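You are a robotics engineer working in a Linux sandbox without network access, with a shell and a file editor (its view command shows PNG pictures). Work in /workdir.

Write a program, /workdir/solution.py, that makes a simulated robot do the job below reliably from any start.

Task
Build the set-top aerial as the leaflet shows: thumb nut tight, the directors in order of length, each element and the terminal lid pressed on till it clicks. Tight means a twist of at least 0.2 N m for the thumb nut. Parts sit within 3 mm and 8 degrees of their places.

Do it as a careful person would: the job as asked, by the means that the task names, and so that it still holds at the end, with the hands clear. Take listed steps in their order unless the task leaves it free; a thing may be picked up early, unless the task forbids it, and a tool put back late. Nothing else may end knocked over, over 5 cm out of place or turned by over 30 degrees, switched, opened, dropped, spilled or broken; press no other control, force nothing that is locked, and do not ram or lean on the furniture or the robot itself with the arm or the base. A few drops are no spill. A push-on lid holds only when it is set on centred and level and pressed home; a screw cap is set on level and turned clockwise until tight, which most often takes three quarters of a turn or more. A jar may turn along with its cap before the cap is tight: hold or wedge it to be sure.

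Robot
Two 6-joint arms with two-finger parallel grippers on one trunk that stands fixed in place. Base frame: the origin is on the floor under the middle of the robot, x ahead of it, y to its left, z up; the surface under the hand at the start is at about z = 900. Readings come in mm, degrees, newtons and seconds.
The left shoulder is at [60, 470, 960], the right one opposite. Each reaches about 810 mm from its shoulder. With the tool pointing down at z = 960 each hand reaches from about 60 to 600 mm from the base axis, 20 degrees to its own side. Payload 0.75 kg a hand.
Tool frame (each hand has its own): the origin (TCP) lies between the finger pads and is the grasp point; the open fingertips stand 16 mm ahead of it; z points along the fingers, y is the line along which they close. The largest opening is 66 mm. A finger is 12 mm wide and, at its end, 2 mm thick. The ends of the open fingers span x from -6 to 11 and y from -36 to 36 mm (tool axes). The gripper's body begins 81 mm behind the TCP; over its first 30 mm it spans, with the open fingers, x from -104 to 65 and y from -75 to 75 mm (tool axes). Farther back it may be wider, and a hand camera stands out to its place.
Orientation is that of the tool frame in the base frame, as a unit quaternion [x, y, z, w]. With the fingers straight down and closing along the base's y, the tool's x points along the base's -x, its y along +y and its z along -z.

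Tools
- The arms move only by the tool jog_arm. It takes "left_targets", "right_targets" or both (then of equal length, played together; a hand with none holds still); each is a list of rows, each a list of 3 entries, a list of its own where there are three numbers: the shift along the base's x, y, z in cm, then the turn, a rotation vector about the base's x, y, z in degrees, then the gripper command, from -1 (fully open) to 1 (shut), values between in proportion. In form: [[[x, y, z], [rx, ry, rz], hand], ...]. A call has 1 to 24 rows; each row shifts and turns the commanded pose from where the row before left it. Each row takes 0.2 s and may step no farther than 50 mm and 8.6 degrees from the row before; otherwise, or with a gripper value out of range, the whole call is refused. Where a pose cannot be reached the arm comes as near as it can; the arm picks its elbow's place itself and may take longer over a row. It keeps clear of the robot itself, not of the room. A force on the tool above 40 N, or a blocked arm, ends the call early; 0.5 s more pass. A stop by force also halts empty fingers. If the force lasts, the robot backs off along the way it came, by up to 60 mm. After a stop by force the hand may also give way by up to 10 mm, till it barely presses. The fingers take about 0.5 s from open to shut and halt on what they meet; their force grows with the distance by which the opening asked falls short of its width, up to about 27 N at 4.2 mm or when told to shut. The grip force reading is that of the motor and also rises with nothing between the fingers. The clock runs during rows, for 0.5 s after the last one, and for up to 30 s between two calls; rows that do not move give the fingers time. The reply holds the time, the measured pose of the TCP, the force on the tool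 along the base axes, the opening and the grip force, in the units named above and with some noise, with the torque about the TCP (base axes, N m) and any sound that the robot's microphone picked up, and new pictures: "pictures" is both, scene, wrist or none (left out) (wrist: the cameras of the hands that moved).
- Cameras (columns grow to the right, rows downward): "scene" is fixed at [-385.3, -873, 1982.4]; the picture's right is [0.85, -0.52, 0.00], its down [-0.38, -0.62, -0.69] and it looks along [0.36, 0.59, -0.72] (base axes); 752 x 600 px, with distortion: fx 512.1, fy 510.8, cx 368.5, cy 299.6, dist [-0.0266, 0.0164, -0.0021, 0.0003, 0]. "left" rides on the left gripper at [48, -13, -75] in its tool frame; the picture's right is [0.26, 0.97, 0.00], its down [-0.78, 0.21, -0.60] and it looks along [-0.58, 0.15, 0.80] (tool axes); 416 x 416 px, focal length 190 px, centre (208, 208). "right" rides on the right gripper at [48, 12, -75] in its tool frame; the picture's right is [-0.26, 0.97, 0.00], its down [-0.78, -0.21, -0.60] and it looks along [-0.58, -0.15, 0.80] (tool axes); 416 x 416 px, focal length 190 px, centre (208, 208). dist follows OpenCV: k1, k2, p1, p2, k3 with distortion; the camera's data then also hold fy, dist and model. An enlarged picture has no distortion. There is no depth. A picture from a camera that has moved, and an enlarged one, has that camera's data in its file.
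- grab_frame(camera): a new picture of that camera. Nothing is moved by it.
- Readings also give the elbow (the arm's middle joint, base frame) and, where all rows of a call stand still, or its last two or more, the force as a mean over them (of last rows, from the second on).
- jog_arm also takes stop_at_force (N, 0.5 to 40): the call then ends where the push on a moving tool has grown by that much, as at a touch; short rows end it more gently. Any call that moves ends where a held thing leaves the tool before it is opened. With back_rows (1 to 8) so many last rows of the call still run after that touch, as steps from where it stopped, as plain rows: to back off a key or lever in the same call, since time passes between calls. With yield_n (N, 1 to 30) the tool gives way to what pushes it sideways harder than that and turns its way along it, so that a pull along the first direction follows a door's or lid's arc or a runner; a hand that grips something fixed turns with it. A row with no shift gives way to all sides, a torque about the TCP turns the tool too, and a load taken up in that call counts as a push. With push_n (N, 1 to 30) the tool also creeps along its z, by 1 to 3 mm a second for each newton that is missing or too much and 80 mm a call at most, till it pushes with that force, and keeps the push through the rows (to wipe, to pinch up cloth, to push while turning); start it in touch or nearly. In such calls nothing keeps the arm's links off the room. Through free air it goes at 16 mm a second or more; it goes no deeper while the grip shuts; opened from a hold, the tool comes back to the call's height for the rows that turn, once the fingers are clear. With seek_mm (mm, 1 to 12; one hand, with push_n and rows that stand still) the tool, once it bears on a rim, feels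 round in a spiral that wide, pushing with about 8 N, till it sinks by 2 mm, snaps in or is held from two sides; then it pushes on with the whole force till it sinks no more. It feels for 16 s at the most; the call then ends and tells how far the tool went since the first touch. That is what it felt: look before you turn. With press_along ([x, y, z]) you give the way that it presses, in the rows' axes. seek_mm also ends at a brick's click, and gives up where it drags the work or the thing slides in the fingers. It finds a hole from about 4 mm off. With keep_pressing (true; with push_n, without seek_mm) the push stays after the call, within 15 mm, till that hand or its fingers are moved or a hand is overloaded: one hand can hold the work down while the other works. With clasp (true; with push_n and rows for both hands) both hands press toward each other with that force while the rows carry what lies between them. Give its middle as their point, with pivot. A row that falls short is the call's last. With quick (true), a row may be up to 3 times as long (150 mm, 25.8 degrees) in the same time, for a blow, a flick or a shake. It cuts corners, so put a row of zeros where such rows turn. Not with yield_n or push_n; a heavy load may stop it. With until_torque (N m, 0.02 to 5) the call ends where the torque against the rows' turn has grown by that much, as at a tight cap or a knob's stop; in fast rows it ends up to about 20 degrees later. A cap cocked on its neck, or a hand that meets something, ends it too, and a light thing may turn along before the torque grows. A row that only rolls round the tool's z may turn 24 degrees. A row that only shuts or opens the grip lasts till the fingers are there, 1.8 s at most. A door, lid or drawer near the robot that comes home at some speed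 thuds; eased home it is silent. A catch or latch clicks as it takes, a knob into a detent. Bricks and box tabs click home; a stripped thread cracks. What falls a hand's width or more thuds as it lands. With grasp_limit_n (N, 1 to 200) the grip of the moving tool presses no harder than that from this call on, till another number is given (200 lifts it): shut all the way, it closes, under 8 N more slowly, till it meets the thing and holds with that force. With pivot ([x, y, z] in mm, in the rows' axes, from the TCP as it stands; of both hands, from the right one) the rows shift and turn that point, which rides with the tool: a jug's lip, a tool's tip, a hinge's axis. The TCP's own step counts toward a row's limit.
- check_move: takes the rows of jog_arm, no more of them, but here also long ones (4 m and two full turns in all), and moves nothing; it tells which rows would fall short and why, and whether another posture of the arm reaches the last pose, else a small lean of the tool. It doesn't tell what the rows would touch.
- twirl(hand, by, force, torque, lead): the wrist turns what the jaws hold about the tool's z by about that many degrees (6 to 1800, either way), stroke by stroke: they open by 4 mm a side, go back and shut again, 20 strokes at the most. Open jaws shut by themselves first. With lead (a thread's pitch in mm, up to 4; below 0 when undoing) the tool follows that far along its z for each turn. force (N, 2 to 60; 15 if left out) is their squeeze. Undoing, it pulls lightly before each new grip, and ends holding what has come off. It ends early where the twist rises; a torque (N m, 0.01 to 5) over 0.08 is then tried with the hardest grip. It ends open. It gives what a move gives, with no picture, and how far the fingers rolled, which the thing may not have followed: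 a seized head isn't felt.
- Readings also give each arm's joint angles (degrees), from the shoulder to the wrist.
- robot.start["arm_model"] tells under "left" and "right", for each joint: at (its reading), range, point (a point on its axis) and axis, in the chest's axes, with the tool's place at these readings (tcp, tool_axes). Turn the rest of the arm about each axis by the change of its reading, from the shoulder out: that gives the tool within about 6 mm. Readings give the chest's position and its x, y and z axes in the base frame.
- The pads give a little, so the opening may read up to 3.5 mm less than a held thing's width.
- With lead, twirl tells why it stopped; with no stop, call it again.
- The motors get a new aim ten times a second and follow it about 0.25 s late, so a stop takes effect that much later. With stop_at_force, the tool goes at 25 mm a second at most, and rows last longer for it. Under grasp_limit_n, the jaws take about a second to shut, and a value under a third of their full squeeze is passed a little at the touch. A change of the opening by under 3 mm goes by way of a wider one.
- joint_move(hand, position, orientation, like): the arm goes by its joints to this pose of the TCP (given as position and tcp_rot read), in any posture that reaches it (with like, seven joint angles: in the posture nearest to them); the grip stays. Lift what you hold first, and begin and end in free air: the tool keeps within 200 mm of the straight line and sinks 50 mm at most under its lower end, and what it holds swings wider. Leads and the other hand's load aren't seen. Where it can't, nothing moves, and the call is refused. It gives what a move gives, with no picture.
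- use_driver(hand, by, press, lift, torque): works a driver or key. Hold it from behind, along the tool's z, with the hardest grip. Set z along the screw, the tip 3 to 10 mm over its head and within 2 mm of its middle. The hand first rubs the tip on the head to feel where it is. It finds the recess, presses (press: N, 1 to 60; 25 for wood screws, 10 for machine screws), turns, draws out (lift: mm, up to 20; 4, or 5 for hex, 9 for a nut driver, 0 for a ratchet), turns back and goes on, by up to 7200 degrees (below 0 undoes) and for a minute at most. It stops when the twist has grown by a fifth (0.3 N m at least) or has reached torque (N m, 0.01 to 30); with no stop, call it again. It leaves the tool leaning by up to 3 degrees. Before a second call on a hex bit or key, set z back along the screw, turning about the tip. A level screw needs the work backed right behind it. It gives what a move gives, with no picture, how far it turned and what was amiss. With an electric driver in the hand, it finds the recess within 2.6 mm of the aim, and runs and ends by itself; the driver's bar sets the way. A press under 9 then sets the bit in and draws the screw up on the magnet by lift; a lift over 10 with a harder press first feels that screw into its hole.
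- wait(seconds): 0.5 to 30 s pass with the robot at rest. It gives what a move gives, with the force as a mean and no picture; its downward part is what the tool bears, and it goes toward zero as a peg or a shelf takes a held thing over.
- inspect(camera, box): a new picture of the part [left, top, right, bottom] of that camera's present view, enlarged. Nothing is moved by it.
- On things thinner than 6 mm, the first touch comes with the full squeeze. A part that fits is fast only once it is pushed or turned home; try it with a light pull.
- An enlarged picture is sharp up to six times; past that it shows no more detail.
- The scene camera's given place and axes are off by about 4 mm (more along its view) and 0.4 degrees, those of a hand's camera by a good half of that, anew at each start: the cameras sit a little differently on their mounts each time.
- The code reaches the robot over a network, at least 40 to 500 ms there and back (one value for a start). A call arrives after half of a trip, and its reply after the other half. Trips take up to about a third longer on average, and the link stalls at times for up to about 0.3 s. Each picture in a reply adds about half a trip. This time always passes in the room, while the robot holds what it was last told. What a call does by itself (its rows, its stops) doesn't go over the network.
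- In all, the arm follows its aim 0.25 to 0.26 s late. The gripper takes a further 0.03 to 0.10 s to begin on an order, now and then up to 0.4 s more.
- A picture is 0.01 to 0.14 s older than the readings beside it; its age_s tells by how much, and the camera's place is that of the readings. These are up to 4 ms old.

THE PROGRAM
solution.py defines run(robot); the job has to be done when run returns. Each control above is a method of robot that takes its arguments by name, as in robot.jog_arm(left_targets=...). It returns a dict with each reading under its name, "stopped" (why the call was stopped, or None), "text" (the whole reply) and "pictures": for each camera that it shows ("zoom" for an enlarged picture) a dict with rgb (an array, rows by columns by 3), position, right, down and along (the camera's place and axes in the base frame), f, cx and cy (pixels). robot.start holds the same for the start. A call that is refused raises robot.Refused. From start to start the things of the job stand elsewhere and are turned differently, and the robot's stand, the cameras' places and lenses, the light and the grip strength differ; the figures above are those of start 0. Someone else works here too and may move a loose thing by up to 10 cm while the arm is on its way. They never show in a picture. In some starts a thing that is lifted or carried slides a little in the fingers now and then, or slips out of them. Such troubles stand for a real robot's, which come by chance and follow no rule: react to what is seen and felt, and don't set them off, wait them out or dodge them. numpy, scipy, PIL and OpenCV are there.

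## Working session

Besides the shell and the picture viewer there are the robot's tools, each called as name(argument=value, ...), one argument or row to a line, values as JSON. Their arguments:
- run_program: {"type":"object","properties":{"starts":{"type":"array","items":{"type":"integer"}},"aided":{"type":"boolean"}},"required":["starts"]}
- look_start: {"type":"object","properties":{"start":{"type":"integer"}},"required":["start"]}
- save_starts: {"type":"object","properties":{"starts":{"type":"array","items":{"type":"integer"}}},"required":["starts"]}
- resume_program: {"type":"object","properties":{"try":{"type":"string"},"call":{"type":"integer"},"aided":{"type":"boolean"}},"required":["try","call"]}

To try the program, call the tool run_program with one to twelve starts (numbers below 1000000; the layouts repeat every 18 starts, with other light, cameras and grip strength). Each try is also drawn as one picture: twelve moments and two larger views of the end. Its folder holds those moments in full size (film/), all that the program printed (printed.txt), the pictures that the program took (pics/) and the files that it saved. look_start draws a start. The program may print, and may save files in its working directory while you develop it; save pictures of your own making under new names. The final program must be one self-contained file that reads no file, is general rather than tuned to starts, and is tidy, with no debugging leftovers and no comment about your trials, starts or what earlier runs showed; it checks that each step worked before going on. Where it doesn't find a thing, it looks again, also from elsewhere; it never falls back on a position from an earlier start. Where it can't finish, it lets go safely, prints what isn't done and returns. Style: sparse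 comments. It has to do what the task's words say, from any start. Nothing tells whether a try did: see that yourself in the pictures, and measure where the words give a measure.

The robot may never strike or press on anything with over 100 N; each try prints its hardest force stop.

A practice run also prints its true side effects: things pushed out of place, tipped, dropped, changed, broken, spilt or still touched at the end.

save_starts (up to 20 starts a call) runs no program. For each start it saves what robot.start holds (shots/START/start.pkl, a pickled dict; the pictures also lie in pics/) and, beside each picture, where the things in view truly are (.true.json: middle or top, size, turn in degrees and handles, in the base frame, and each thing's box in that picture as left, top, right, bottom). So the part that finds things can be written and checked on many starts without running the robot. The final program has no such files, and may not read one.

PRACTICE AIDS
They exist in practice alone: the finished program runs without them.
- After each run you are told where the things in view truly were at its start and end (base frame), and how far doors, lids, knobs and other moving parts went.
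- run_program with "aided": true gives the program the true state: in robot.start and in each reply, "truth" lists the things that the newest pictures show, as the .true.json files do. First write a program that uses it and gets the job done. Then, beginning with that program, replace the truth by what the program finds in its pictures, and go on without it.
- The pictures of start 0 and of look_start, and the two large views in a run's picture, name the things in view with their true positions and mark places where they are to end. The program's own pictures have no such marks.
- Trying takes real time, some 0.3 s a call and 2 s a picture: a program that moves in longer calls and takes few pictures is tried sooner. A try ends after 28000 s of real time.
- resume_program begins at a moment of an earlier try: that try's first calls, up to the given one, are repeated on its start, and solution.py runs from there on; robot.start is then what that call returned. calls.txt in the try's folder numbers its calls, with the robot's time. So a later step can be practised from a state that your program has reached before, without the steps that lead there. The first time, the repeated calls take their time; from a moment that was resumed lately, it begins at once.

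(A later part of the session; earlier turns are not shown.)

```bash
cd /workdir; cat src/l_handle.py src/m_site.py
```

```text
# ---------------------------------------------------------------- handling parts

RISES = {"foot": 0, "mast": 46, "boom": 46, "nut": 27}  # how far a part is lifted straight up from where it sits


def rise_of(body):
    return RISES.get(body.name, 24)


class Handler(Workplace):
    """Picks parts up, passes them from hand to hand and puts them down."""

    def reach_costs(self, body, places, obstacles, usable=True):
        """By arm, place and grasp: the cost of taking the part from that place, or of leaving it there."""
        grasps = Grasps(body.name, body.shape)
        usable = np.broadcast_to(usable, grasps.firm.shape)
        costs = np.full((2, len(places), len(usable)), np.inf)
        costs[:, :, usable] = [access(arm, places[:, None] @ grasps.tools[usable], grasps.widths[usable], obstacles,
                                      rise_of(body)) for arm in self.arms]
        return costs

    def pick_costs(self, body, obstacles):
        return self.reach_costs(body, body.pose[None], obstacles)[:, 0]

    def lying_on(self, body):
        """The other bodies that the part would catch on when lifted."""
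        lifted = inv(pose(np.outer(np.arange(4, 40, 3), EZ)) @ body.pose)
        return [other for other in self.others(body, *self.fitted) if other.name in MARKS
                and norm(other.middle - body.middle) < norm(other.shape.high) + norm(body.shape.high)
                and body.shape.distance(apply(lifted @ other.pose, other.shape.cloud)).min() < 0.5]

    def approach(self, arm, body, grasp, width):
        arm.opening = min(width + SLACK, FULL_OPENING)
        self.move(arm, body.pose @ grasp @ shift(z=-35))
        return self.zoom(arm, apply(body.pose @ grasp, FINGERTIP), np.clip(body.shape.high.max(), 35, 70))

    def close_on(self, arm, body, grasp, width):
        arm.settle(body.pose @ grasp @ shift(z=-20), 1.5)
        arm.settle(body.pose @ grasp, step=6)
        error = offset(inv(body.pose @ grasp) @ arm.tool, np.eye(4)) * (1, 0, 1, 0, 1, 0)
        arm.set_opening(0)
        if abs(arm.width + 0.7 - width) > 3:
            arm.set_opening(max(width, arm.width) + SLACK)
            arm.back_off()
            raise Trouble(f"the fingers missed the {body.name}")
        arm.take(body, inv(grasp @ nudged(np.eye(4), error)))

    def grip(self, arm, body, grasp, width):
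        """Takes hold of a loose part, after a last look that it is still there."""
        view, guess = self.approach(arm, body, grasp, width), body.at(body.local)
        views = [view, *(trace.view for trace in body.traces)]
        fit([guess], views, self.others(body), (4, 2, 1.5), leeway=(4, 4, 4, 1.5, 1.5, 3))
        if support([trace for trace in guess.traces if trace.view is view]) < 0.4 * body.support:
            raise Trouble(f"the {body.name} is not where it was")
        body.local, body.traces = guess.local, []
        self.close_on(arm, body, grasp, width)

    def feel(self, body, views):
        """Finds how a held part sits: it may have slid or swung, but it stays midway between the fingers."""
        def change(local, since):
            return offset(local @ inv(since) @ pivot, pivot)

        def doubt(local):
            askew = norm(change(local, arm.taken) * (0, 1, 0, 0.3, 0, 0.3))
            moved = norm(change(local, body.local) * (1.5, 1.5, 1.5, 1, 1, 1))
            return 0.02 * min(max(askew - 2, 0), 6) + min(moved / 90, 0.25) / len(views) ** 2

        arm, pivot, tries = body.holder, pose(FINGERTIP - 5 * EZ), []
        centred = nudged(pivot, change(body.local, arm.taken) * (1, 0, 1, 0.5, 1, 0.5)) @ inv(pivot) @ arm.taken
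        down = unit(-arm.tool[2, :3] * (1, 0, 1) + 0.3 * EZ)
        for turns, slides in [((0, 6, -6, 14, -14), (0 * EZ, 9 * down)), ((0, 10, -10), (10 * EX, -10 * EX, -9 * down)),
                              (np.r_[-84:-20:12, 24:90:12], (3 * down,))][:2 + (len(views) > 1)]:
            starts = [pose(slide) @ pivot @ spin(1, turn) @ inv(pivot) @ centred for turn in turns for slide in slides]
            tries.append(refit(body, starts, views, self.others(body), (5, 0.7, 5, 1, 3 * len(views), 1), doubt))
            tries[-1].score = tries[-1].support - doubt(tries[-1].local)
            if best(tries).support > 1.2 * SURE:
                break
        body.adopt(best(tries))
        self.calibration.learn(body)

    def meeting(self, body, wanted):
        """A pose in the air for the giving hand, and the grasp with which the other hand takes the part there."""
        grasps, giver, obstacles = Grasps(body.name, body.shape), body.holder, self.obstacles()
        taker = self.other(giver)
        room = gaps(grasps.balls, grasps.bulk(inv(body.local), giver.width)).min(1)
        wanted = np.where(room > -3, wanted + np.exp(-room / 8), np.inf)
        options = np.argsort(wanted)[:min(40, np.isfinite(wanted).sum())]
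        x, y, z, yaw, tilt, roll = CHANCE.uniform((280, -160, 1010, 0, 0, 0), (480, 160, 1200, 360, 100, 360), (9000, 6)).T
        tools = pose(np.c_[x, y, z]) @ fingers_down(yaw, tilt) @ spin(2, roll)
        tools = tools[(giver.margin(tools) > 3) & (self.room.inset((tools @ body.local)[:, :3, 3]) > 70)]
        takes = (tools @ body.local)[:, None] @ grasps.tools[options]
        cost = (strain(giver, tools) + strain(giver, tools @ shift(z=-35)) + tools[:, 2, 3] / 200)[:, None]
        cost = (cost + strain(taker, takes) + strain(taker, takes @ shift(z=-35))) / 2 + wanted[options]
        for i, j in zip(*np.unravel_index(np.argsort(cost, None)[:min(1500, np.isfinite(cost).sum())], cost.shape)):
            way, hand = takes[i, j] @ pose(np.outer((0, 35), -EZ)), hand_balls(grasps.widths[options[j]] + SLACK)
            giving = arm_balls(giver, giver.ik(tools[i]), hand_balls(giver.width))
            if (obstacles.spare(giver, tools[i][None], cargo_of(giver))[0] > 15
                    and obstacles.spare(taker, way, hand).min() > 15
                    and gaps(arm_balls(taker, taker.ik(way), hand), giving).min() > 2):
                return tools[i], options[j]
        raise NoWay(f"the hands cannot pass the {body.name}")

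    def hand_over(self, body, wanted):
        grasps, giver = Grasps(body.name, body.shape), body.holder
        taker, (tool, index) = self.other(giver), self.meeting(body, wanted)
        self.move(giver, tool)
        own = self.zoom(giver, heart(body), 80)
        self.feel(body, [own, self.look(heart(body), 90, [own], 30, [body])])
        view = self.approach(taker, body, grasps.tools[index], grasps.widths[index])
        self.feel(body, [view, self.zoom(giver, heart(body), 60)])
        self.close_on(taker, body, grasps.tools[index], grasps.widths[index])
        giver.let_go()
        giver.back_off()
        return index

    def pick_up(self, body, onward):
        grasps = Grasps(body.name, body.shape)
        total = self.pick_costs(body, self.obstacles(body)) + onward
        if not np.isfinite(total.min()):
            raise NoGrasp(f"no grasp serves for the {body.name}")
        side, index = np.unravel_index(total.argmin(), total.shape)
        arm = self.arms[side]
        self.grip(arm, body, grasps.tools[index], grasps.widths[index])
        arm.follow(arm.line(shift(z=rise_of(body) + 4) @ arm.tool, 8))
        return index

    def fetch(self, body, places):
        """Takes a fresh grasp of a part, one with a finite cost at the places, and returns its index."""
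        grasps = Grasps(body.name, body.shape)
        onward = grasps.relayed(places)
        wanted = onward + grasps.costs + self.whims(onward.shape)
        index = None if body.holder else self.pick_up(body, wanted)
        while True:
            side = self.arms.index(body.holder)
            if index is not None and places[side, index] <= onward[side, index]:
                return index
            index = self.hand_over(body, wanted[1 - side])

    def whims(self, shape):
        """After setbacks, chance has a say in the choices, so that a failed way is not just repeated."""
        return CHANCE.uniform(0, 0.5 * self.setbacks + 1e-6, shape)

    def carry(self, body, places):
        """Brings a held part over the handiest of the places, and returns that place's index."""
        arm = body.holder
        cost = access(arm, places @ inv(body.local), arm.width, self.obstacles(), rise_of(body), tolerance=4)
        if not np.isfinite(cost.min()):
            raise NoWay(f"the {body.name} sits badly in the fingers")
        self.move(arm, shift(z=rise_of(body)) @ places[cost.argmin()] @ inv(body.local))
        return cost.argmin()

    def free_spots(self, body, ghosts=(), count=60):
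        """Poses in which the part stands clear on the table or on a board's plate."""
        shape, here = body.shape, np.r_[body.pose[:2, 3], heading(body.pose[:3, 0])]
        x, y, yaw = np.r_[CHANCE.uniform((250, -700, 0), (560, 700, 360), (2500, 3)),
                          here + CHANCE.normal(size=(1000, 3)) ** (3, 1, 3) * (20, 200, 4)].T
        spots = pose(np.c_[x, y, 0 * x + TABLE - shape.low[2]]) @ spin(2, yaw)
        boards = [self.bodies[name] for name in BOARDS]
        for board in boards:
            inside = np.abs(apply(inv(board.pose), spots[:, :3, 3])[:, :2]) < board.shape.high[:2] - 25
            spots[inside.all(1), 2, 3] += FLOORS[1] * (body.name != "boom")
        inset = self.room.inset(apply(spots, shape.corners))
        spots = spots[(inset.min(1) > 15) & (self.room.inset(spots[:, :3, 3]) > 40)]
        spots = spots[np.min([norm(spots[:, :2, 3] - arm.shoulder[:2]) for arm in self.arms], 0) < 600]
        parts, everything = self.obstacles(body, *boards, extra=ghosts), self.obstacles(body)
        for balls in (shape.balls[::7], shape.balls):
            spots = spots[parts.clearance(placed(spots, balls), floor=0).min(1, initial=FAR) > 14]
            spots = spots[everything.clearance(placed(shift(z=10) @ spots, balls)).min(1, initial=FAR) > 7.5]
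        hearts = [np.r_[heart(other), 0] for other in self.others(body, *boards)]
        elbow_room = gaps(placed(spots, shape.balls), np.array(hearts)).min(1, initial=55)
        return CHANCE.permutation(spots[elbow_room > 0.8 * elbow_room.max(initial=0)])[:count]

    def put_down(self, body, spots):
        arm = body.holder
        spot = spots[self.carry(body, spots)]
        self.feel(body, [self.zoom(arm, apply(arm.tool, FINGERTIP), 80)])
        arm.settle(shift(z=10) @ spot @ inv(body.local), 1.5)
        arm.follow(arm.line(shift(z=-1.5) @ spot @ inv(body.local), 3), free=False)
        arm.let_go()
        arm.back_off()

    def move_aside(self, body, ghosts, onward):
        """Stands a part on a free spot, clear of the ghosts, from which it can go on at the onward costs."""
        grasps, obstacles = Grasps(body.name, body.shape), self.obstacles(body, extra=ghosts)
        spots = self.free_spots(body, ghosts)
        if not len(spots):
            raise NoWay(f"no free spot for the {body.name}")
        there = self.reach_costs(body, spots, obstacles, grasps.firm | (body.name == "boom") & (grasps.tools[:, 2, 2] < -0.6))
        there += (np.minimum((there + (grasps.costs + onward)[:, None]).min((0, 2)), 12)
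                  + 3 * np.exp(-self.room.inset(spots[:, :3, 3]) / 50) + norm(spots[:, :3, 3] - body.middle) / 800)[:, None]
        index = self.fetch(body, there.min(1))
        cost = there[self.arms.index(body.holder), :, index]
        self.put_down(body, spots[cost <= cost.min() + 0.5])

    def empty_hands(self, keep):
        """Sets down what the hands hold: upright if the grasp allows it, else as it hangs."""
        for arm in self.arms:
            if arm.held and not any(arm.held is thing for thing in keep):
                body, obstacles = arm.held, self.obstacles()
                spots = self.free_spots(body, count=200)
                if not np.isfinite(access(arm, spots @ inv(body.local), arm.width, obstacles, rise_of(body))).any():
                    hanging = fingers_down() @ pose(R=body.local[:3, :3])
                    bulk = np.r_[body.shape.corners, apply(inv(body.local), FINGERTIP + 3 * EZ)[None]]
                    spots = shift(z=body.shape.low[2] - apply(hanging, bulk)[:, 2].min()) @ spots @ hanging
                    spots = spots[obstacles.clearance(placed(spots, body.shape.balls)).min(1) > -2]
                self.put_down(body, spots)

    def withdraw(self):
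        """Draws the hands back from whatever they are close to."""
        for arm in self.arms:
            if self.obstacles(beside=self.other(arm)).clearance(balls_of(arm)).min() > 10:
                continue
            if arm.held and arm.held.name != "foot":
                arm.follow(arm.line(shift(z=rise_of(arm.held)) @ arm.tool, 6))
            else:
                arm.let_go()
                arm.back_off()

    def persist(self, step, *arguments, tries=8):
        """Does a step, starting over after each setback, and after every other one with empty hands."""
        for setbacks in range(tries):
            try:
                self.setbacks = setbacks
                if setbacks:
                    self.withdraw()
                self.empty_hands(arguments if setbacks % 2 else ())
                return step(*arguments)
            except Trouble as trouble:
                if setbacks == tries - 1:
                    raise
                print(f"Trying again: {trouble}.")


# ---------------------------------------------------------------- a place to build

def aside_cost(body):
    """The cost of standing a part elsewhere first."""
    return {"boom": 10, "reflector": 12}.get(body.name, 2.5)


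def screwing_pose(arm, nut, turn=0.0):
    """The hand straight over the nut, with the fingertips low on its head."""
    place = nut[..., :3, 3] + 22.5 * EZ
    return pose(place) @ fingers_down(heading(place - arm.shoulder) + turn)


def sliding_way(start, site, timing=1.0, count=25):
    way, share = offset(site, start)[..., None, :], np.linspace(0, 1, count)
    turn = heading(start[:3, 0]) + ((way[..., 5] + 90) % 180 - 90) * share ** timing
    return pose(np.r_[start[:2, 3], TABLE] + way[..., :3] * np.outer(share, (1, 1, 0))) @ spin(2, turn)


def swept(body, way):
    """Whether the foot, or the hand that slides it, would come near a body on this way."""
    local = apply(inv(way), apply(body.pose, thinned(body.shape.cloud, 20)))[..., :2]
    return norm(np.maximum(np.abs(local) - (98, 30), 0)).min((-1, -2)) < (70 if body.name == "mast" else 43)


class SitePlanner(Handler):
    """Slides the foot to where the arms reach every seat, and clears what would be in the way there."""

    def ghosts(self, site, before=None, way=()):
        """The aerial as it will stand when a given part's turn has come, and the foot on its way."""
        poses = itertools.takewhile(lambda item: item[0] != before, layout(site).items())
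        return [self.bodies[name].at(where) for name, where in [*poses, *(("foot", where) for where in way[::3])]]

    def seat_costs(self, body, seat, obstacles, turned=True):
        """By arm and grasp: the cost of seating a part, which a leaning hand does less well."""
        grasps, seats = Grasps(body.name, body.shape), alike(body.name, seat)[:None if turned else 1]
        return self.reach_costs(body, seats, obstacles, grasps.firm).min(1) + 2.5 * (1 + grasps.tools[:, 2, 2])

    def onward_costs(self, body, site):
        obstacles = Obstacles(self.room, self.ghosts(site, body.name))
        return Grasps(body.name, body.shape).relayed(self.seat_costs(body, layout(site)[body.name], obstacles))

    def among(self, *bodies):
        return Obstacles(self.room, [*map(self.bodies.get, BOARDS), *bodies])

    def site_strain(self, sites):
        """The cost of sliding the foot to each site, of turning the nut there, and of working near the table's edge."""
        foot, poses = self.bodies["foot"], layout(sites)
        way = sliding_way(foot.pose, sites, count=2)
        cost = 2 * np.min([strain(arm, shift(z=40) @ screwing_pose(arm, poses["nut"])) for arm in self.arms], 0)
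        cost += np.sqrt(norm(offset(way[:, -1], way[:, 0]))) / 8
        cost += np.maximum(5 - self.room.inset(apply(sites, foot.shape.corners)).min(1), 0) / 10
        return cost + sum(np.clip(1 - self.room.inset(poses[name][:, :3, 3]) / 80, 0, 2) for name in SEATS)

    def site_costs(self, sites, holding):
        """A rough measure of the work and the risk of building at each site, given the costs of holding the parts."""
        cost, poses, way = self.site_strain(sites), layout(sites), sliding_way(self.bodies["foot"].pose, sites, count=5)
        for name in SEATS:
            body = self.bodies[name]
            grasps = Grasps(name, body.shape)
            tools = alike(name, poses[name])[:, ::1 + 3 * (name == "nut"), None] @ grasps.tools[grasps.firm]
            seating = np.stack([strain(arm, shift(z=rise_of(body)) @ tools).min(1) for arm in self.arms], 1)
            cost += (seating + np.minimum(holding[name] + grasps.costs, 9)[:, grasps.firm]).min((1, 2))
            beside = norm(np.maximum(np.abs(apply(inv(poses["boom"]), heart(body))[:, :2]) - (215, 0), 0))
            shaded = np.clip((130 - beside) / 60, 0, 1) * (name not in ("mast", "boom"))
            cost += aside_cost(body) * np.maximum(swept(body, way), shaded)
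        return cost

    def rough_sites(self):
        """Poses of the foot to build at, the likeliest first, each with a way to slide it there."""
        foot, fixed = self.bodies["foot"], self.among()
        rim = foot.shape.balls[foot.shape.balls[:, 2] < 9][::2]
        x, y, yaw = CHANCE.uniform((260, -500, 0), (570, 420, 360), (40000, 3)).T
        sites = np.r_[alike("foot", foot.pose), pose(np.c_[x, y, 0 * x + TABLE]) @ spin(2, yaw)]
        nuts = sites @ layout(np.eye(4))["nut"]
        sites = sites[np.max([arm.margin(screwing_pose(arm, nuts)) for arm in self.arms], 0) > 0]
        for balls in (rim[::16], rim[::4], rim):
            sites = sites[self.room.inset(apply(sites, balls[:, :3])).min(1) > -30]
            sites = sites[fixed.clearance(placed(sites, balls), floor=0).min(1) > 6]
        holding = {name: Grasps(name, self.bodies[name].shape).relayed(self.pick_costs(self.bodies[name], fixed))
                   for name in SEATS}
        cost = np.concatenate([[], *(self.site_costs(sites[i:i + 200], holding) for i in range(0, len(sites), 200))])
        while np.isfinite(cost).any():
            site = sites[cost.argmin()]
            cost[cost.argmin()] = np.inf
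            if min(self.room.clutter(apply(ghost.pose, ghost.shape.corners)).min() for ghost in self.ghosts(site)[1:]) < 25:
                continue
            for timing in (1, 0.4, 2.5):
                way = sliding_way(foot.pose, site, timing)
                clearance = fixed.clearance(placed(way, rim), floor=0).min(1)
                if clearance.min() > min(3, clearance[0] - 2):
                    yield site, way
                    cost[norm(offset(sites, site) * (1, 1, 0, 0, 0, 2)) < 35] = np.inf
                    break

    def burdens(self, body, site, way):
        """The cost of getting a part to its seat from where it lies, and the cost if it is moved aside first."""
        boom, onward = self.bodies["boom"], self.onward_costs(body, site) + Grasps(body.name, body.shape).costs
        now, later = ((self.pick_costs(body, self.among(*ghosts)) + onward).min()
                      for ghosts in ([], self.ghosts(site, body.name)))
        if swept(body, way) or body in self.lying_on(boom):
            later = np.inf
        if body is boom and later > now + aside_cost(body) and len(self.free_spots(body, self.ghosts(site, "boom", way))) < 4:
            return later, np.inf
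        return later, min(now, onward.min() + 9) + aside_cost(body)

    def choose_site(self):
        """The foot's pose to build at, the way to slide it there, and the parts to move aside first."""
        parts, options = [self.bodies[name] for name in (*MARKS, "boom")], []
        for site, way in itertools.islice(self.rough_sites(), 40):
            burdens = np.array([self.burdens(body, site, way) for body in parts])
            cost = burdens.min(1).sum() + self.site_strain(site[None])[0] + 0.3 * len(options) + 4 * self.whims(())
            if np.isfinite(cost):
                options.append((cost, site, way, list(itertools.compress(parts, burdens.argmin(1)))))
            if len(options) == 7:
                break
        if not options:
            raise Trouble("there is no place to build the aerial")
        return min(options, key=lambda option: option[0])[1:]

    def blockers(self, body, onward):
        """The loose parts that have to go before this one can be picked up."""
        covering = [other for other in self.lying_on(body) if body not in self.lying_on(other)]
        loose = sorted((other for other in self.others(body, *self.fitted, *covering) if other.name in MARKS),
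                       key=lambda other: norm(apply(other.pose, other.shape.cloud) - heart(body)).min())
        costs = [(self.pick_costs(body, self.obstacles(body, *covering, *loose[:count])) + onward).min()
                 + 2 * sum(map(aside_cost, loose[:count])) for count in range(3)]
        return covering + loose[:np.argmin(costs)]

    def uncover(self, body, site, way=(), waiting=()):
        """Finds a part and takes away what lies on it or crowds it."""
        self.locate(body)
        if not body.holder:
            for other in self.blockers(body, self.onward_costs(body, site)):
                if other not in waiting:
                    self.clear(other, site, way, [*waiting, body])
                    self.locate(body)

    def clear(self, body, site, way=(), waiting=()):
        self.uncover(body, site, way, waiting)
        self.move_aside(body, self.ghosts(site, body.name, way), self.onward_costs(body, site))

    def slide(self, way):
        """Drags the foot by its socket as far along the way as one grasp allows, and returns the rest of the way."""
        foot = self.bodies["foot"]
        grasps = Grasps("foot", foot.shape)
        way = way @ spin(2, 180 * (angle(way[0, :3, 0], foot.pose[:3, 0]) > 90))
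        costs = self.reach_costs(foot, way, self.obstacles(foot))
        stretch = np.isfinite(np.cumsum(costs, 1))
        merit = stretch.sum(1) - np.where(stretch, costs, 0).max(1) - self.whims(costs[:, 0].shape)
        side, index = np.unravel_index(merit.argmax(), merit.shape)
        arm, count = self.arms[side], stretch[side, :, index].sum()
        if count < 2:
            raise NoGrasp("no grasp serves for the foot")
        self.rest(self.other(arm))
        self.grip(arm, foot, grasps.tools[index], grasps.widths[index])
        tools = way[:count] @ inv(levelled(foot.pose, TABLE)) @ arm.tool
        arm.follow(arm.ik(tools), free=False)
        aim = tools[-1]
        for _ in range(4):
            lag = offset(tools[-1], arm.tool) * (1, 1, 0, 0, 0, 1)
            aim = nudged(aim, lag * min(0.9, 12 / norm(lag)))
            if norm(lag) > 4:
                arm.follow(arm.line(aim)[-1:], free=False)
        for _ in range(2):
            arm.push((0, 0, 0))
        arm.let_go()
        arm.back_off()
        return way[count - 1:]

    def set_foot(self):
        foot = self.bodies["foot"]
        site, way, in_the_way = self.choose_site()
        for body, where in [(body, heart(body)) for body in in_the_way]:
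            if norm(heart(body) - where) < 15 or swept(body, way):
                self.persist(self.clear, body, site, way, tries=4)
        for slides in range(6):
            self.locate(foot)
            foot.local = foot.local @ spin(2, 180 * (angle(site[:3, 0], foot.pose[:3, 0]) > 90))
            if norm(offset(foot.pose, site) * (1, 1, 0, 0, 0, 2)) < 8 + 4 * slides:
                return
            if len(way) < 2 or norm(offset(foot.pose, way[0])[:2]) > 15:
                way = sliding_way(foot.pose, site)
            way = self.slide(way)
        raise Trouble("the foot is not in its place")
```

```bash
cd /workdir; cat src/e_parts.py src/f_fit.py; cat dev/drive.py; cat dev/off.py
```

```text
# ---------------------------------------------------------------- the parts

STUD_HOLE = -50.0
DIRECTORS = {"red": 188, "orange": 179, "yellow": 170, "green": 161, "blue": 152, "purple": 143, "white": 134}
HOLES = dict(zip(["reflector", "dipole", *DIRECTORS], (-210, -148, -92, -8, 36, 80, 124, 168, 211)))
SEATS = {  # in the leaflet's order: what each part goes on, and where
    "mast": ("foot", shift(z=12)), "boom": ("mast", shift(-STUD_HOLE, 0, 94.7)), "nut": ("mast", shift(z=109.7)),
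    **{name: ("boom", shift(HOLES[name], 0, 15)) for name in ("reflector", "dipole")}, "lid": ("dipole", shift(z=22)),
    **{name: ("boom", shift(HOLES[name], 0, 15)) for name in DIRECTORS}}


def layout(site):
    """Where every part ends if the foot stands at the site(s)."""
    poses = {"foot": site}
    for name, (host, seat) in SEATS.items():
        poses[name] = poses[host] @ seat
    return poses


def alike(name, where):
    """The poses in which a part looks and fits the same."""
    return where[..., None, :, :] @ spin(2, np.arange(0, 360, {"boom": 360, "nut": 30}.get(name, 180)))


def cheeks(paint, length=18, root=0.0, tip=-7.5):
    section = [(7.9, root), (11.9, root), (11.9, tip), (9.6, tip), (7.9, tip + 0.22 * (root - tip))]
    return [(paint, np.array([(x * length / 2, s * y, z) for x in (-1, 1) for y, z in section]), 0) for s in (-1, 1)]


def element(paint, height, solids, rods, rims=()):
    saddle = [(paint, block(18, 23.8, (0, height)), 1), *cheeks(paint)]
    return Shape(saddle + solids, [(paint, (0, 0, -9), (0, 0, 1), 2.25), *rods], rims)


def part_shapes():
    plate = np.array([p + (i * 98.4, j * 30.4, 0) for i in (-1, 1) for j in (-1, 1) for p in ring(31, 16, 2, 11.8)
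                      if min(p[0] * i, p[1] * j) > -0.1])
    bend = np.array([(11 * np.cos(t), 101.5 + 11 * np.sin(t), 8.2) for t in np.linspace(0, np.pi, 5)])
    loop = np.r_[bend, bend * (-1, -1, 1)]
    shapes = {
        "foot": Shape([("slate", plate, 0), ("black", block(37.9, 31.8, (11.8, 46)), 0)],
                      rims=[frame(25.5, 19.6, 46)], step=4),
        "mast": Shape([("tube", block(19.6, 13.6, (0, 89)), 0), ("black", block(39.7, 23.8, (88, 94.7)), 0),
                       *cheeks("black", 39.7, 94.7, 103)], [("metal", (0, 0, 94), (0, 0, 126), 3)]),
        "boom": Shape([("metal", block(449, 15, (0, 15)), 0), ("red", block((-231.7, -224.5), 15, (0, 15)), 0),
                       ("black", block((224.5, 231.7), 15, (0, 15)), 0)],
                      rims=[frame(9, 9, 15, STUD_HOLE)] + [frame(7.8, 7.8, 15, x) for x in HOLES.values()], step=4),
        "nut": Shape([("brass", ring(12.85, 12, 5.3, 15), 0), ("brass", ring(7.5, 12, 0, 6), 0)],
                     rims=[ring(3.5, 12, 15)], step=2),
        "reflector": element("black", 14, [("black", block(11.8, 17.6, (2, 70)), 1)],
                             [("metal", (0, -130, z), (0, 130, z), 3) for z in (7.3, 35.5, 63)]),
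        "dipole": element("white", 6, [("white", block(32, 42, (4.6, 22)), 0)],
                          [("metal", a, b, 2.5) for a, b in zip(loop, np.roll(loop, 1, 0))], [frame(27.5, 37.4, 22)]),
        "lid": Shape([("grey", block(33.8, 43.8, (0, 10)), 1.5), ("grey", block(27, 36.5, (-6, 1)), 0)]),
        "director board": Shape([("wood", block(250, 200, (0, 8)), 0), ("wood", block(244, 14, (8, 24)), 0)],
                                rims=[frame(6, 6, 24, 36 * i) for i in range(-3, 4)], step=4.5),
        "fittings board": Shape([("wood", block(200, 280, (0, 8)), 0), ("wood", block((0, 98), 14, (8, 24)), 0),
                                 ("wood", block((-83, -37), (55, 95), (8, 30)), 0)],
                                rims=[frame(21, 15, 30, -60) + 75 * EY], step=4.5),
    }
    for paint, length in DIRECTORS.items():
        shapes[paint] = element(paint, 14, [], [("metal", (0, -length / 2, 7), (0, length / 2, 7), 2.5)])
    return shapes


# ---------------------------------------------------------------- fitting shapes to pictures

class Body:
    """A shape at a pose: in the room, or in the tool frame of the arm that holds it."""

    def __init__(self, name, shape, where=None, holder=None):
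        self.name, self.shape, self.local, self.holder = name, shape, where, holder
        self.support, self.traces, self.score = 0.0, [], 0.0

    def adopt(self, guess):
        self.local = levelled(guess.local, guess.local[2, 3]) if self.name == "foot" else guess.local
        self.support, self.traces = guess.support, guess.traces

    @property
    def pose(self):
        return self.holder.tool @ self.local if self.holder else self.local

    @property
    def middle(self):
        return apply(self.pose, (self.shape.low + self.shape.high) / 2)

    def carrier(self, view):
        return view.tools[self.holder] if self.holder else np.eye(4)

    def pose_in(self, view):
        return self.carrier(view) @ self.local

    def at(self, where):
        return Body(self.name, self.shape, where, self.holder)


@functools.cache
def hand_shape(opening):
    solids = [*both_fingers(FINGER, opening), block(56, 150, (-110, -81)), block(60, 60, (-230, -81)),
              block((-104, 0), 50, (-150, -90)), block((25, 65), 44, (-105, -72))]
    return Shape([("black", corners, 0) for corners in solids], step=25)


def sharpest(views, point, count):
    showing = [v for v in views if v.depth(point) > 40 and v.sees(v.project(point), 8)]
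    return sorted(showing, key=lambda v: norm(point - v.eye) / v.f)[:count]


def in_sight(view, points, bodies):
    """Indices of the points that lie in the picture with no body and no hand before them."""
    index = np.nonzero(view.sees(view.project(points)) & (view.depth(points) > 25))[0]
    other = view.arm.rig.other(view.arm)
    for body in [*bodies, Body("hand", hand_shape(round(view.widths[other])), np.eye(4), other)]:
        back, shape = inv(body.pose_in(view)), body.shape
        local, eye = apply(back, points[index]), apply(back, view.eye)
        cuts = (np.stack([shape.low, shape.high])[:, None] - local) / (eye - local + 1e-9)
        hidden = np.maximum(cuts.min(0).max(1), 0) < np.minimum(cuts.max(0).min(1), 1)
        if hidden.any():
            hidden[hidden] = shape.hides(local[hidden], eye)
            index = index[~hidden]
    return index


class Trace:
    """A body's edges in one view, each with the contrast peaks found across it."""

    STEPS = np.arange(-12, 13)

    def __init__(self, body, view, bodies, reach, slide, most=260):
        self.body, self.view, self.slide, where = body, view, slide, body.pose_in(view)
        points, along, weight = body.shape.outline(apply(inv(where), view.eye))
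        points += np.outer(0.4 * body.shape.edges[4] * (weight == ROD), where[2, :3])  # rods mirror the table below
        index = np.nonzero((weight > 0) & view.sees(view.project(apply(where, points))))[0]
        index = index[::len(index) // most + 1]
        self.index = index = index[in_sight(view, apply(where, points[index]), bodies)]
        self.points, self.weight = points[index], weight[index]
        world = apply(where, self.points)
        self.uv, self.scale = view.project(world), view.depth(world) / view.f
        if not len(index):
            return
        tangent = unit(view.project(world + along[index] @ where[:3, :3].T) - self.uv)
        self.normal, self.uv = tangent[:, ::-1] * (-1, 1), self.uv + slide / self.scale[:, None]
        pixel = np.median(self.scale)
        self.stride = stride = max(reach / pixel / 10, 0.5)
        across = self.uv[:, None] + self.normal[:, None] * self.STEPS[:, None] * stride
        rod, paint = self.weight == ROD, body.shape.edges[5][index, None]
        flank = np.where(rod, 1.45 * body.shape.edges[4][index], 1.0) / self.scale
        flank = (np.hypot(flank, 1.2)[:, None] * self.normal)[:, None]
        before, after = view.tone(across[:, 1:-1] - flank, stride), view.tone(across[:, 1:-1] + flank, stride)
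        strip = sum(view.tone(across + k * tangent[:, None] * max(stride, 1), stride) for k in (-0.6, 0.6)) / 2
        response = contrast(strip[:, 2:], strip[:, :-2]) / min(stride, 1)
        inside, outside = likeness(before, paint), likeness(after, paint)
        fitting = np.where(self.weight[:, None] == CONTOUR, 0.25 + 0.75 * inside - 0.2 * outside * (1 + inside),
                           0.3 + 0.7 * np.maximum(inside, outside))
        if rod.any():
            before, core, after = (view.tone(across[rod, 1:-1] + k * flank[rod], 1 / pixel) for k in (-1, 0, 1))
            response[rod] = np.maximum(contrast(core, (before + after) / 2) - 0.4 * contrast(before, after), 0)
            fitting[rod] = 0.15 + 0.85 * likeness(core, paint[rod])
        left, middle, right = response[:, :-2], response[:, 1:-1], response[:, 2:]
        peak = (middle > left) & (middle >= right)
        self.places = (self.STEPS[2:-2] + peak * 0.5 * (left - right) / (left + right - 2 * middle - 1e-9)) * stride
        self.strength = peak * middle ** 2.2 / (middle ** 2 + 0.045 ** 2) * fitting[:, 1:-1]

    def votes(self, slides):
        """How much contrast the edges would lie on for each of these slides of the view."""
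        profile = np.pad(ndimage.convolve1d(np.minimum(self.strength, 0.6), (0.25, 0.75, 1, 0.75, 0.25)), ((0, 0), (1, 1)))
        steps = np.clip(np.round(slides @ self.normal.T / (self.scale * self.stride)), -11, 11).astype(int)
        return profile[np.arange(len(profile)), steps + 11] @ self.weight

    def errors(self, tolerance):
        """Distances in mm to the likeliest peaks, their weights, and how they change with pose and slide."""
        view, carrier, where = self.view, self.body.carrier(self.view), self.body.pose_in(self.view)
        world = apply(where, self.points)
        uv = view.project(world)
        moved = np.sum((uv - self.uv + self.slide / self.scale[:, None]) * self.normal, 1)
        gaps = (self.places - moved[:, None]) * self.scale[:, None]
        width = np.hypot(tolerance, 0.6 * self.scale)
        merit = self.strength / (1 + (gaps / width[:, None]) ** 2) ** 2
        best = np.arange(len(gaps)), merit.argmax(1)
        inward = -np.sum(self.normal * (uv - view.centre), 1) / view.f
        pull = np.c_[self.normal, inward] @ view.pose[:3, :3].T
        change = np.c_[pull @ carrier[:3, :3], np.radians(np.cross(world - where[:3, 3], pull)) @ carrier[:3, :3]]
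        self.support = np.minimum(merit[best] / 0.6, 1)
        return gaps[best], self.weight * self.support / (2 * width) ** 2, np.c_[change, self.normal]


def support(traces, play=4.0):
    """The share of the edges that the pictures bear out; a view that had to slide far counts for little."""
    borne_out = sum(t.support @ t.weight / (1 + (norm(t.slide) / play) ** 4) for t in traces)
    return borne_out / (sum(t.weight.sum() for t in traces) + 5)


SEARCH = np.array([point for point in itertools.product(np.linspace(-1, 1, 21), repeat=2) if norm(point) < 1.01])


def fit(bodies, views, others=(), reaches=(6, 3, 1.5), leeway=(10, 10, 10, 10, 10, 10), search=False):
    """Moves the bodies onto the edges in the views. Each view may slide a little as a whole."""
    first, count, holder = [b.local for b in bodies], 6 * len(bodies), bodies[0].holder
    slides = np.zeros((len(views), 2))
    play = np.repeat([0.15 if view.arm is holder else 0.7 for view in views], 2)
    stiffness = np.r_[np.resize(np.array(leeway, float), count), play] ** -2
    for stage, reach in enumerate(reaches):
        traces = {(i, j): Trace(body, view, [*bodies, *others], reach, slides[j])
                  for i, body in enumerate(bodies) for j, view in enumerate(views)}
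        traces = {key: trace for key, trace in traces.items() if len(trace.points) > 5}
        searching = search and not stage
        for (_, j), trace in traces.items() if searching else ():
            slides[j] = reach * SEARCH[np.argmax((trace.votes(reach * SEARCH) + 0.1) * (1 - 0.15 * norm(SEARCH)))]
        for share in (0.25, 0.2, 0.15, 0.12) if searching else (0.6, 0.45, 0.3, 0.2):
            drift = np.r_[np.concatenate([offset(b.local, f) for b, f in zip(bodies, first)]), slides.ravel()]
            H, g = np.diag(stiffness), -stiffness * drift
            for (i, j), trace in traces.items():
                gap, weight, change = trace.errors(reach * share)
                k = np.r_[6 * i:6 * i + 6, count + 2 * j:count + 2 * j + 2]
                H[np.ix_(k, k)] += change.T @ (change * weight[:, None])
                g[k] += change.T @ (gap * weight)
            step = np.linalg.solve(H, g)
            slides += step[count:].reshape(-1, 2)
            for i, body in enumerate(bodies):
                body.local = nudged(body.local, step[6 * i:6 * i + 6])
    for i, body in enumerate(bodies):
        body.traces = [trace for key, trace in traces.items() if key[0] == i]
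        body.support = support(body.traces)


def refit(body, starts, views, others, leeway, doubt):
    """The best fit from several starts; doubt tells how much support a pose forfeits by being unlikely."""
    def merit(guess):
        return guess.support - doubt(guess.local)

    tries = []
    for start, reach in itertools.product(starts, (3.5, 9)):
        tries.append(body.at(start))
        fit(tries[-1:], views, others, (reach, 2.5), leeway, search=reach > 5)
    tries = sorted(tries, key=merit)[-4:]
    for guess in tries:
        fit([guess], views, others, (3, 1.5, 1.2), leeway)
    return max(tries, key=merit)
"""development wrapper: logging, truth comparison, checkpoints"""
import os; os.environ['OMP_NUM_THREADS']=os.environ['OPENBLAS_NUM_THREADS']='1'
import sys,time,pickle,traceback,resource,json
from core import *
import core
from rec import Rec
cv2.setNumThreads(1)
np.set_printoptions(precision=1,suppress=True,linewidth=200)
NM={'aerial foot':'foot','thumb nut':'nut','terminal lid':'lid','lid':'cap'}; LEN={v:k for k,v in DIRECTORS.items()}
def tname(t): return LEN.get(int(max(t['size'])),'?') if t['name']=='director' else NM.get(t['name'],t['name'])
def ps(T): return 'None' if T is None else f'({T[0,3]:.1f} {T[1,3]:.1f} {T[2,3]:.1f} y{heading(T[:3,0]):.0f} t{angle(T[:3,2],EZ):.1f})'
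def short(a):
    if isinstance(a,(Body,Arm)): return a.name
    if isinstance(a,np.ndarray): return ps(a) if a.shape==(4,4) else str(a) if a.size<7 else f'<{a.shape}>'
    if isinstance(a,View): return f'v{getattr(a,"n","")}'
    if isinstance(a,(list,tuple)): return '['+' '.join(map(short,a[:5]))+']'
    if isinstance(a,float): return f'{a:.2f}'
    return getattr(a,'__name__',str(a))[:30]
LOGGED='survey locate examine grip close_on feel hand_over meeting fetch carry put_down move_aside withdraw persist choose_site clear slide set_foot track review find_aerial watch line_up lower press insert press_again twist twist_home tighten rest'.split()
def state(b):
    return dict(arms=[{k:(getattr(a,k) if k!='held' else a.held and a.held.name) for k in('errors','slack','command','opening','held','taken','held_width','table_tone')} for a in b.arms],
      bodies={n:(x.local,x.support) for n,x in b.bodies.items()},room=b.room,fitted=[x.name for x in b.fitted],tight=b.tight,sounds=b.sounds,pops_mended=b.pops_mended,cal=b.calibration and (b.calibration.expected,b.calibration.certainty))
def restore(b,s):
    for n,(l,su) in s['bodies'].items(): b.bodies[n].local,b.bodies[n].support=l,su
    for a,d in zip(b.arms,s['arms']):
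        a.__dict__.update(d); a.errors=np.r_[a.errors,0,0][:17]
        if a.held: a.held=b.bodies[a.held]; a.held.holder=a; a.taken=d.get('taken',a.held.local)
    c=b.calibration=Calibration.__new__(Calibration); c.arms=b.arms; c.expected,c.certainty=s.get('cal') or (c.errors,25*np.diag(c.SPREAD**-2))
    b.room,b.tight,b.sounds,b.pops_mended=s['room'],s['tight'],s['sounds'],s['pops_mended']; b.fitted=[b.bodies[n] for n in s['fitted']]
def instrument(cls,P,truth=lambda b:'',ck=None,names=LOGGED,case=None):
    depth=[0]
    def wrap(name):
        f=getattr(cls,name)
        def g(self,*a,**k):
            quiet=name in('feel','track','twist','rest','meeting','watch'); t=time.process_time()
            if name=='persist' and depth[0]==0 and ck: ck(self,'_'.join(map(short,a)))
            head=' '*depth[0]+name+' '+' '.join(map(short,a))
            if not quiet: P('>'+head)
            if case and name in('feel','track','examine','locate','grip'): case(self,name,a)
            depth[0]+=1
            try: r=f(self,*a,**k)
            except Trouble as e: P('!'+head,'::',e); raise
            finally: depth[0]-=1
            b=next((x for x in a if isinstance(x,Body)),None); t=time.process_time()-t
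            info=f'{ps(b.pose)} s{b.support:.2f} {truth(b)}' if b is not None and b.local is not None and name in('feel','track','examine','watch','lower','press','grip','put_down','insert') else ''
            if info or r is not None or t>2 or quiet: P('<'+head,'->',short(r) if r is not None else '',info,f'{t:.0f}s'*(t>2))
            if name=='survey':
                for b in self.bodies.values(): P('  =',b.name,ps(b.local),f'{b.support:.2f}',truth(b))
            return r
        g.__name__=name; setattr(cls,name,g)
    for n in names:
        if hasattr(cls,n): wrap(n)
LIMIT=2100
def drive(robot,resume=None,until=None):
    s=pickle.load(open(resume,'rb')) if resume else None
    r=Rec(robot,s['n'] if s else 0,s and s['last']); known={}
    if s: r.start={**s['start'],**{k:v for k,v in r.last.items() if k not in('pictures','arm_model')}}
    first=s['start'] if s else dict(robot.start); pickle.dump(first,open('start.pkl','wb'))
    def truth(b):
        if b.name not in known or b.local is None: return ''
        t,n=known[b.name]; c=np.array([*t['centre'][:2],np.mean(t['foot_top_z'])])
        return f"[true{'' if n==r.n else ' old'} d{b.middle-c} y{t['yaw']:.0f} t{t['tilt']:.1f}]"
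    call=Rig.call
    def logged(self,c,**k):
        try: return call(self,c,**k)
        finally:
            for t in self.state.pop('truth',None) or (): known[tname(t)]=t,r.n
    Rig.call=logged
    init=View.__init__
    def vinit(self,arm,p): init(self,arm,p); self.n=p.get('call')
    View.__init__=vinit
    class Stop(Exception): pass
    def ck(b,label):
        if label.startswith(('mend','rest')): return
        pickle.dump({**state(b),'n':r.n,'last':{k:v for k,v in r.last.items() if k!='pictures'},'start':first},open(f'ck_{r.n}_{label}.pkl','wb'))
        r.P(f'== {label} call {r.n} time {b.state["time"]:.0f} real {time.time()-r.t0:.0f} cpu {time.process_time():.0f}')
        if until and label.endswith(until): raise Stop
    cases=open('cases.pkl','wb')
    def case(b,name,a):
        pickle.dump((r.n,name,[x.name if hasattr(x,'name') else [v.n for v in x] if isinstance(x,list) else x for x in a],{**state(b),'room':None},{k:v for k,v in r.last.items() if k not in('pictures','arm_model','text')},dict(known)),cases); cases.flush()
        if time.time()-r.t0>LIMIT: print('CUT'); raise Stop
    instrument(Builder,r.P,truth,ck,case=case)
    if s:
        Builder.survey=lambda self:restore(self,s)
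        if 'set_foot' not in resume: Builder.set_foot=lambda self:'tighten' in resume and self.tighten()
    said=[]; core.print=lambda t:(r.P('PRINT',t),said.append(t))
    try: core.run(r)
    except Stop: pass
    except Exception: r.P(traceback.format_exc()); print(traceback.format_exc()[-900:])
    print(len(said),'prints:',' | '.join(t.replace('Trying again: ','') for t in list(dict.fromkeys(said))[-4:])[-300:])
    print(f'calls {r.n} real {time.time()-r.t0:.0f} cpu {time.process_time():.0f} mem {resource.getrusage(0).ru_maxrss>>10}')
import sys,glob,pickle,time; sys.path.insert(0,'/workdir/dev')
import build; build.build()
from core import *
import core
from scipy.optimize import least_squares
from mont import mont
np.set_printoptions(precision=2,suppress=True,linewidth=200)
class Fake:
    def __init__(s,start): s.start=start
def rig_of(run):
    import os
    f=run+'/start.pkl'
    if not os.path.exists(f): f='/workdir/shots/%s/start.pkl'%run.split('start')[-1]
    return Rig(Fake(pickle.load(open(f,'rb'))))
def views_of(run,rig,tag=None,lo=0,hi=99999):
    out=[]
    for x in sorted(glob.glob(run+'/rec/*.pkl')):
        n=int(x.split('/')[-1][:4])
        if not lo<=n<=hi: continue
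        d=pickle.load(open(x,'rb'))
        if d['cam']=='scene' or (tag and d['tag']!=tag): continue
        d['rgb']=cv2.imread(x[:-3]+'png')[...,::-1].copy()
        keep=rig.state; rig.state=d['state']; [a.read_motors() for a in rig.arms]; v=View(rig.arms[d['cam']=='right'],d); rig.state=keep; [a.read_motors() for a in rig.arms]; v.n=n; v.state=d['state']; out.append(v)
    return out
def load8(s,base='008'):
    run=f'/workdir/runs/008_start{s}'; rig=rig_of(run); E,P=pickle.load(open(run+'/cal.pkl','rb'))
    for a,e in zip(rig.arms,E): a.errors=e
    rig.points=P
    V=views_of(run,rig)
    for a in rig.arms: balance(a,[v for v in V if v.f<200])
    return rig,(V if base=='008' else views_of(run.replace('008',base),rig))
def draw(v,bodies,others=(),k=2,crop=None,gamma=1):
    im=cv2.resize((255*(v.rgb/255)**gamma).astype(np.uint8),None,fx=k,fy=k,interpolation=cv2.INTER_CUBIC); U=[]
    for b in bodies:
        t=Trace(b,v,[*bodies,*others],1.5,next((t.slide for t in b.traces if t.view is v),np.zeros(2)),most=9999)
        if len(t.points)<1: continue
        t.errors(.5); U.append(t.uv)
        for u,s in zip(t.uv,t.support): cv2.circle(im,tuple(np.round((u*k-.5)*4).astype(int)),5,(int(255*(1-s)),int(255*s),0 if s>.5 else 255),-1,cv2.LINE_AA,2)
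    if crop and U:
        U=np.concatenate(U)*k; c=(U.min(0)+U.max(0))/2; h=min((U.max(0)-U.min(0)).max()/2+15,208*k); c=np.clip(c,h,416*k-h)
        im=cv2.resize(im[int(c[1]-h):int(c[1]+h),int(c[0]-h):int(c[0]+h)],(crop,crop),interpolation=cv2.INTER_AREA)
    elif crop: im=cv2.resize(im,(crop,crop))
    return im
NM={'lid':'cap','aerial foot':'foot','thumb nut':'nut','terminal lid':'lid'}
def truth_pose(t,shape): return shift(*t['centre'][:2],np.mean(t['foot_top_z']))@spin(2,t['yaw'])@shift(*-(shape.low+shape.high)/2)
SH=part_shapes(); LEN={v:k for k,v in DIRECTORS.items()}
def tname(t): return LEN[int(max(t['size']))] if t['name']=='director' else NM.get(t['name'],t['name'])
def truth_hyps(t):
    sh=SH[tname(t)]; c=(sh.low+sh.high)/2; C=shift(*t['centre'][:2],np.mean(t['foot_top_z']))
    out=[]
    for az in (np.arange(0,360,15) if t['tilt']%180>1 else [0,90]):
        R=spin(2,az)@spin(0,t['tilt'])@spin(2,-az)
        for y in ([t['yaw']-heading(R[:3,0])] if abs(R[2,0])<.95 else np.arange(0,360,6)): out.append(C@spin(2,y)@R@pose(-c))
    return out
def aligned(s,base='008'):
    """views + truth poses moved into the calibrated frame"""
    rig,V=load8(s,base); gt=pickle.load(open(f'/workdir/runs/008_start{s}/gt.pkl','rb')); T={tname(t):t for t in rig.state['truth']}
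    N=[n for n in gt if n not in('boom','foot','reflector','dipole')]
    P=np.array([Body(n,SH[n],gt[n][0]).middle for n in N]); Q=np.array([(*T[n]['centre'][:2],np.mean(T[n]['foot_top_z'])) for n in N])
    x=least_squares(lambda x:(apply(shift(*x[:3])@spin(2,x[3]),Q)-P).ravel(),np.zeros(4),loss='soft_l1',f_scale=.3).x; G=shift(*x[:3])@spin(2,x[3])
    for v in V: v.pose=inv(G)@v.pose; v.eye=v.pose[:3,3]
    return rig,V,T
def rectify(v,T,xs,ys,z,axes=(0,1,2)):
    G=np.zeros((len(ys),len(xs),3)); G[...,axes[0]]=xs; G[...,axes[1]]=ys[:,None]; G[...,axes[2]]=z; G=apply(T,G.reshape(-1,3)).reshape(G.shape)
    uv=v.project(G); return sample(v.rgb,uv),v.sees(uv)&(v.depth(G)>0)
def builder_of(run,ck='*'):
    import drive
    run=sorted(glob.glob(f'/workdir/runs/{run}*'))[0]; s=pickle.load(open(sorted(glob.glob(f'{run}/ck_{ck}_*.pkl'),key=lambda f:int(f.split('ck_')[1].split('_')[0]))[-1],'rb'))
    b=Builder(Fake(s['start'])); drive.restore(b,s); b.run=run; np.set_printoptions(precision=2); return b
def show(ims,cols=4):
    import os
    os.path.exists('/workdir/tmp/a.png') and os.remove('/workdir/tmp/a.png')
    ims=list(ims)+[0*ims[0]]*(-len(ims)%cols); cv2.imwrite('/workdir/tmp/a.png',np.vstack([np.hstack(ims[i:i+cols]) for i in range(0,len(ims),cols)])[...,::-1])
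def cases_of(run):
    f=open(sorted(glob.glob(f'/workdir/runs/{run}*'))[0]+'/cases.pkl','rb'); out=[]
    try:
        while 1: out.append(pickle.load(f))
    except EOFError: return out
def at_case(b,c):
    import drive
    room=b.room
    for x in b.bodies.values(): x.holder=None
    drive.restore(b,c[3]); b.room=room; b.state.update(c[4]); [a.read_motors() for a in b.arms]
    return [b.bodies[x] if isinstance(x,str) and x in b.bodies else [views_of(b.run,b,None,n,n)[0] for n in x] if isinstance(x,list) else x for x in c[2]]
def cal_quality(b,full=False):
    O=pickle.load(open(b.run+'/obs.pkl','rb')); P=np.array([b.arms[o['side']].fk(o['q']+b.arms[o['side']].errors[:6])@b.arms[o['side']].mount for o in O])
    d=np.einsum('nij,nj->ni',P[:,:3,:3],[o['ray'] for o in O]); c=np.array([o['c'] for o in O]); side=np.array([o['side'] for o in O])
    def res(x):
        w=apply(shift(400,0,900)@pose(x[:3],rot(x[3:]))@shift(-400,0,-900),c)-P[:,:3,3]; return d*np.sum(w*d,1)[:,None]-w
    x=least_squares(lambda x:res(x).ravel(),np.zeros(6),loss="soft_l1").x; r=res(x); hi=c[:,2]>990
    if full: return O,r
    return f'med {np.median(norm(r)):.2f} p90 {np.percentile(norm(r),90):.2f} gauge {x} hi L {r[hi&(side==0)].mean(0)} R {r[hi&(side==1)].mean(0)}'
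def ref_errors(b):
    O=pickle.load(open(b.run+'/obs.pkl','rb')); out=[]
    for side,arm in enumerate(b.arms):
        o=[x for x in O if x['side']==side]; q=np.array([x['q'] for x in o]); ray=np.array([x['ray'] for x in o]); c=np.array([x['c'] for x in o]); e0=arm.errors.copy(); e1=e0.copy(); e1[:6]=e1[9:]=0
        def res(e):
            arm.errors=e; P=arm.fk(q+e[:6])@arm.mount; d=np.einsum('nij,nj->ni',P[:,:3,:3],ray); w=c-P[:,:3,3]
            return np.r_[2.5*(w-d*np.sum(w*d,1)[:,None]).ravel(),(e-e1)/Calibration.SPREAD[:17]]
        out.append(least_squares(res,e0,loss='soft_l1').x); arm.errors=e0
    return np.concatenate(out)
```

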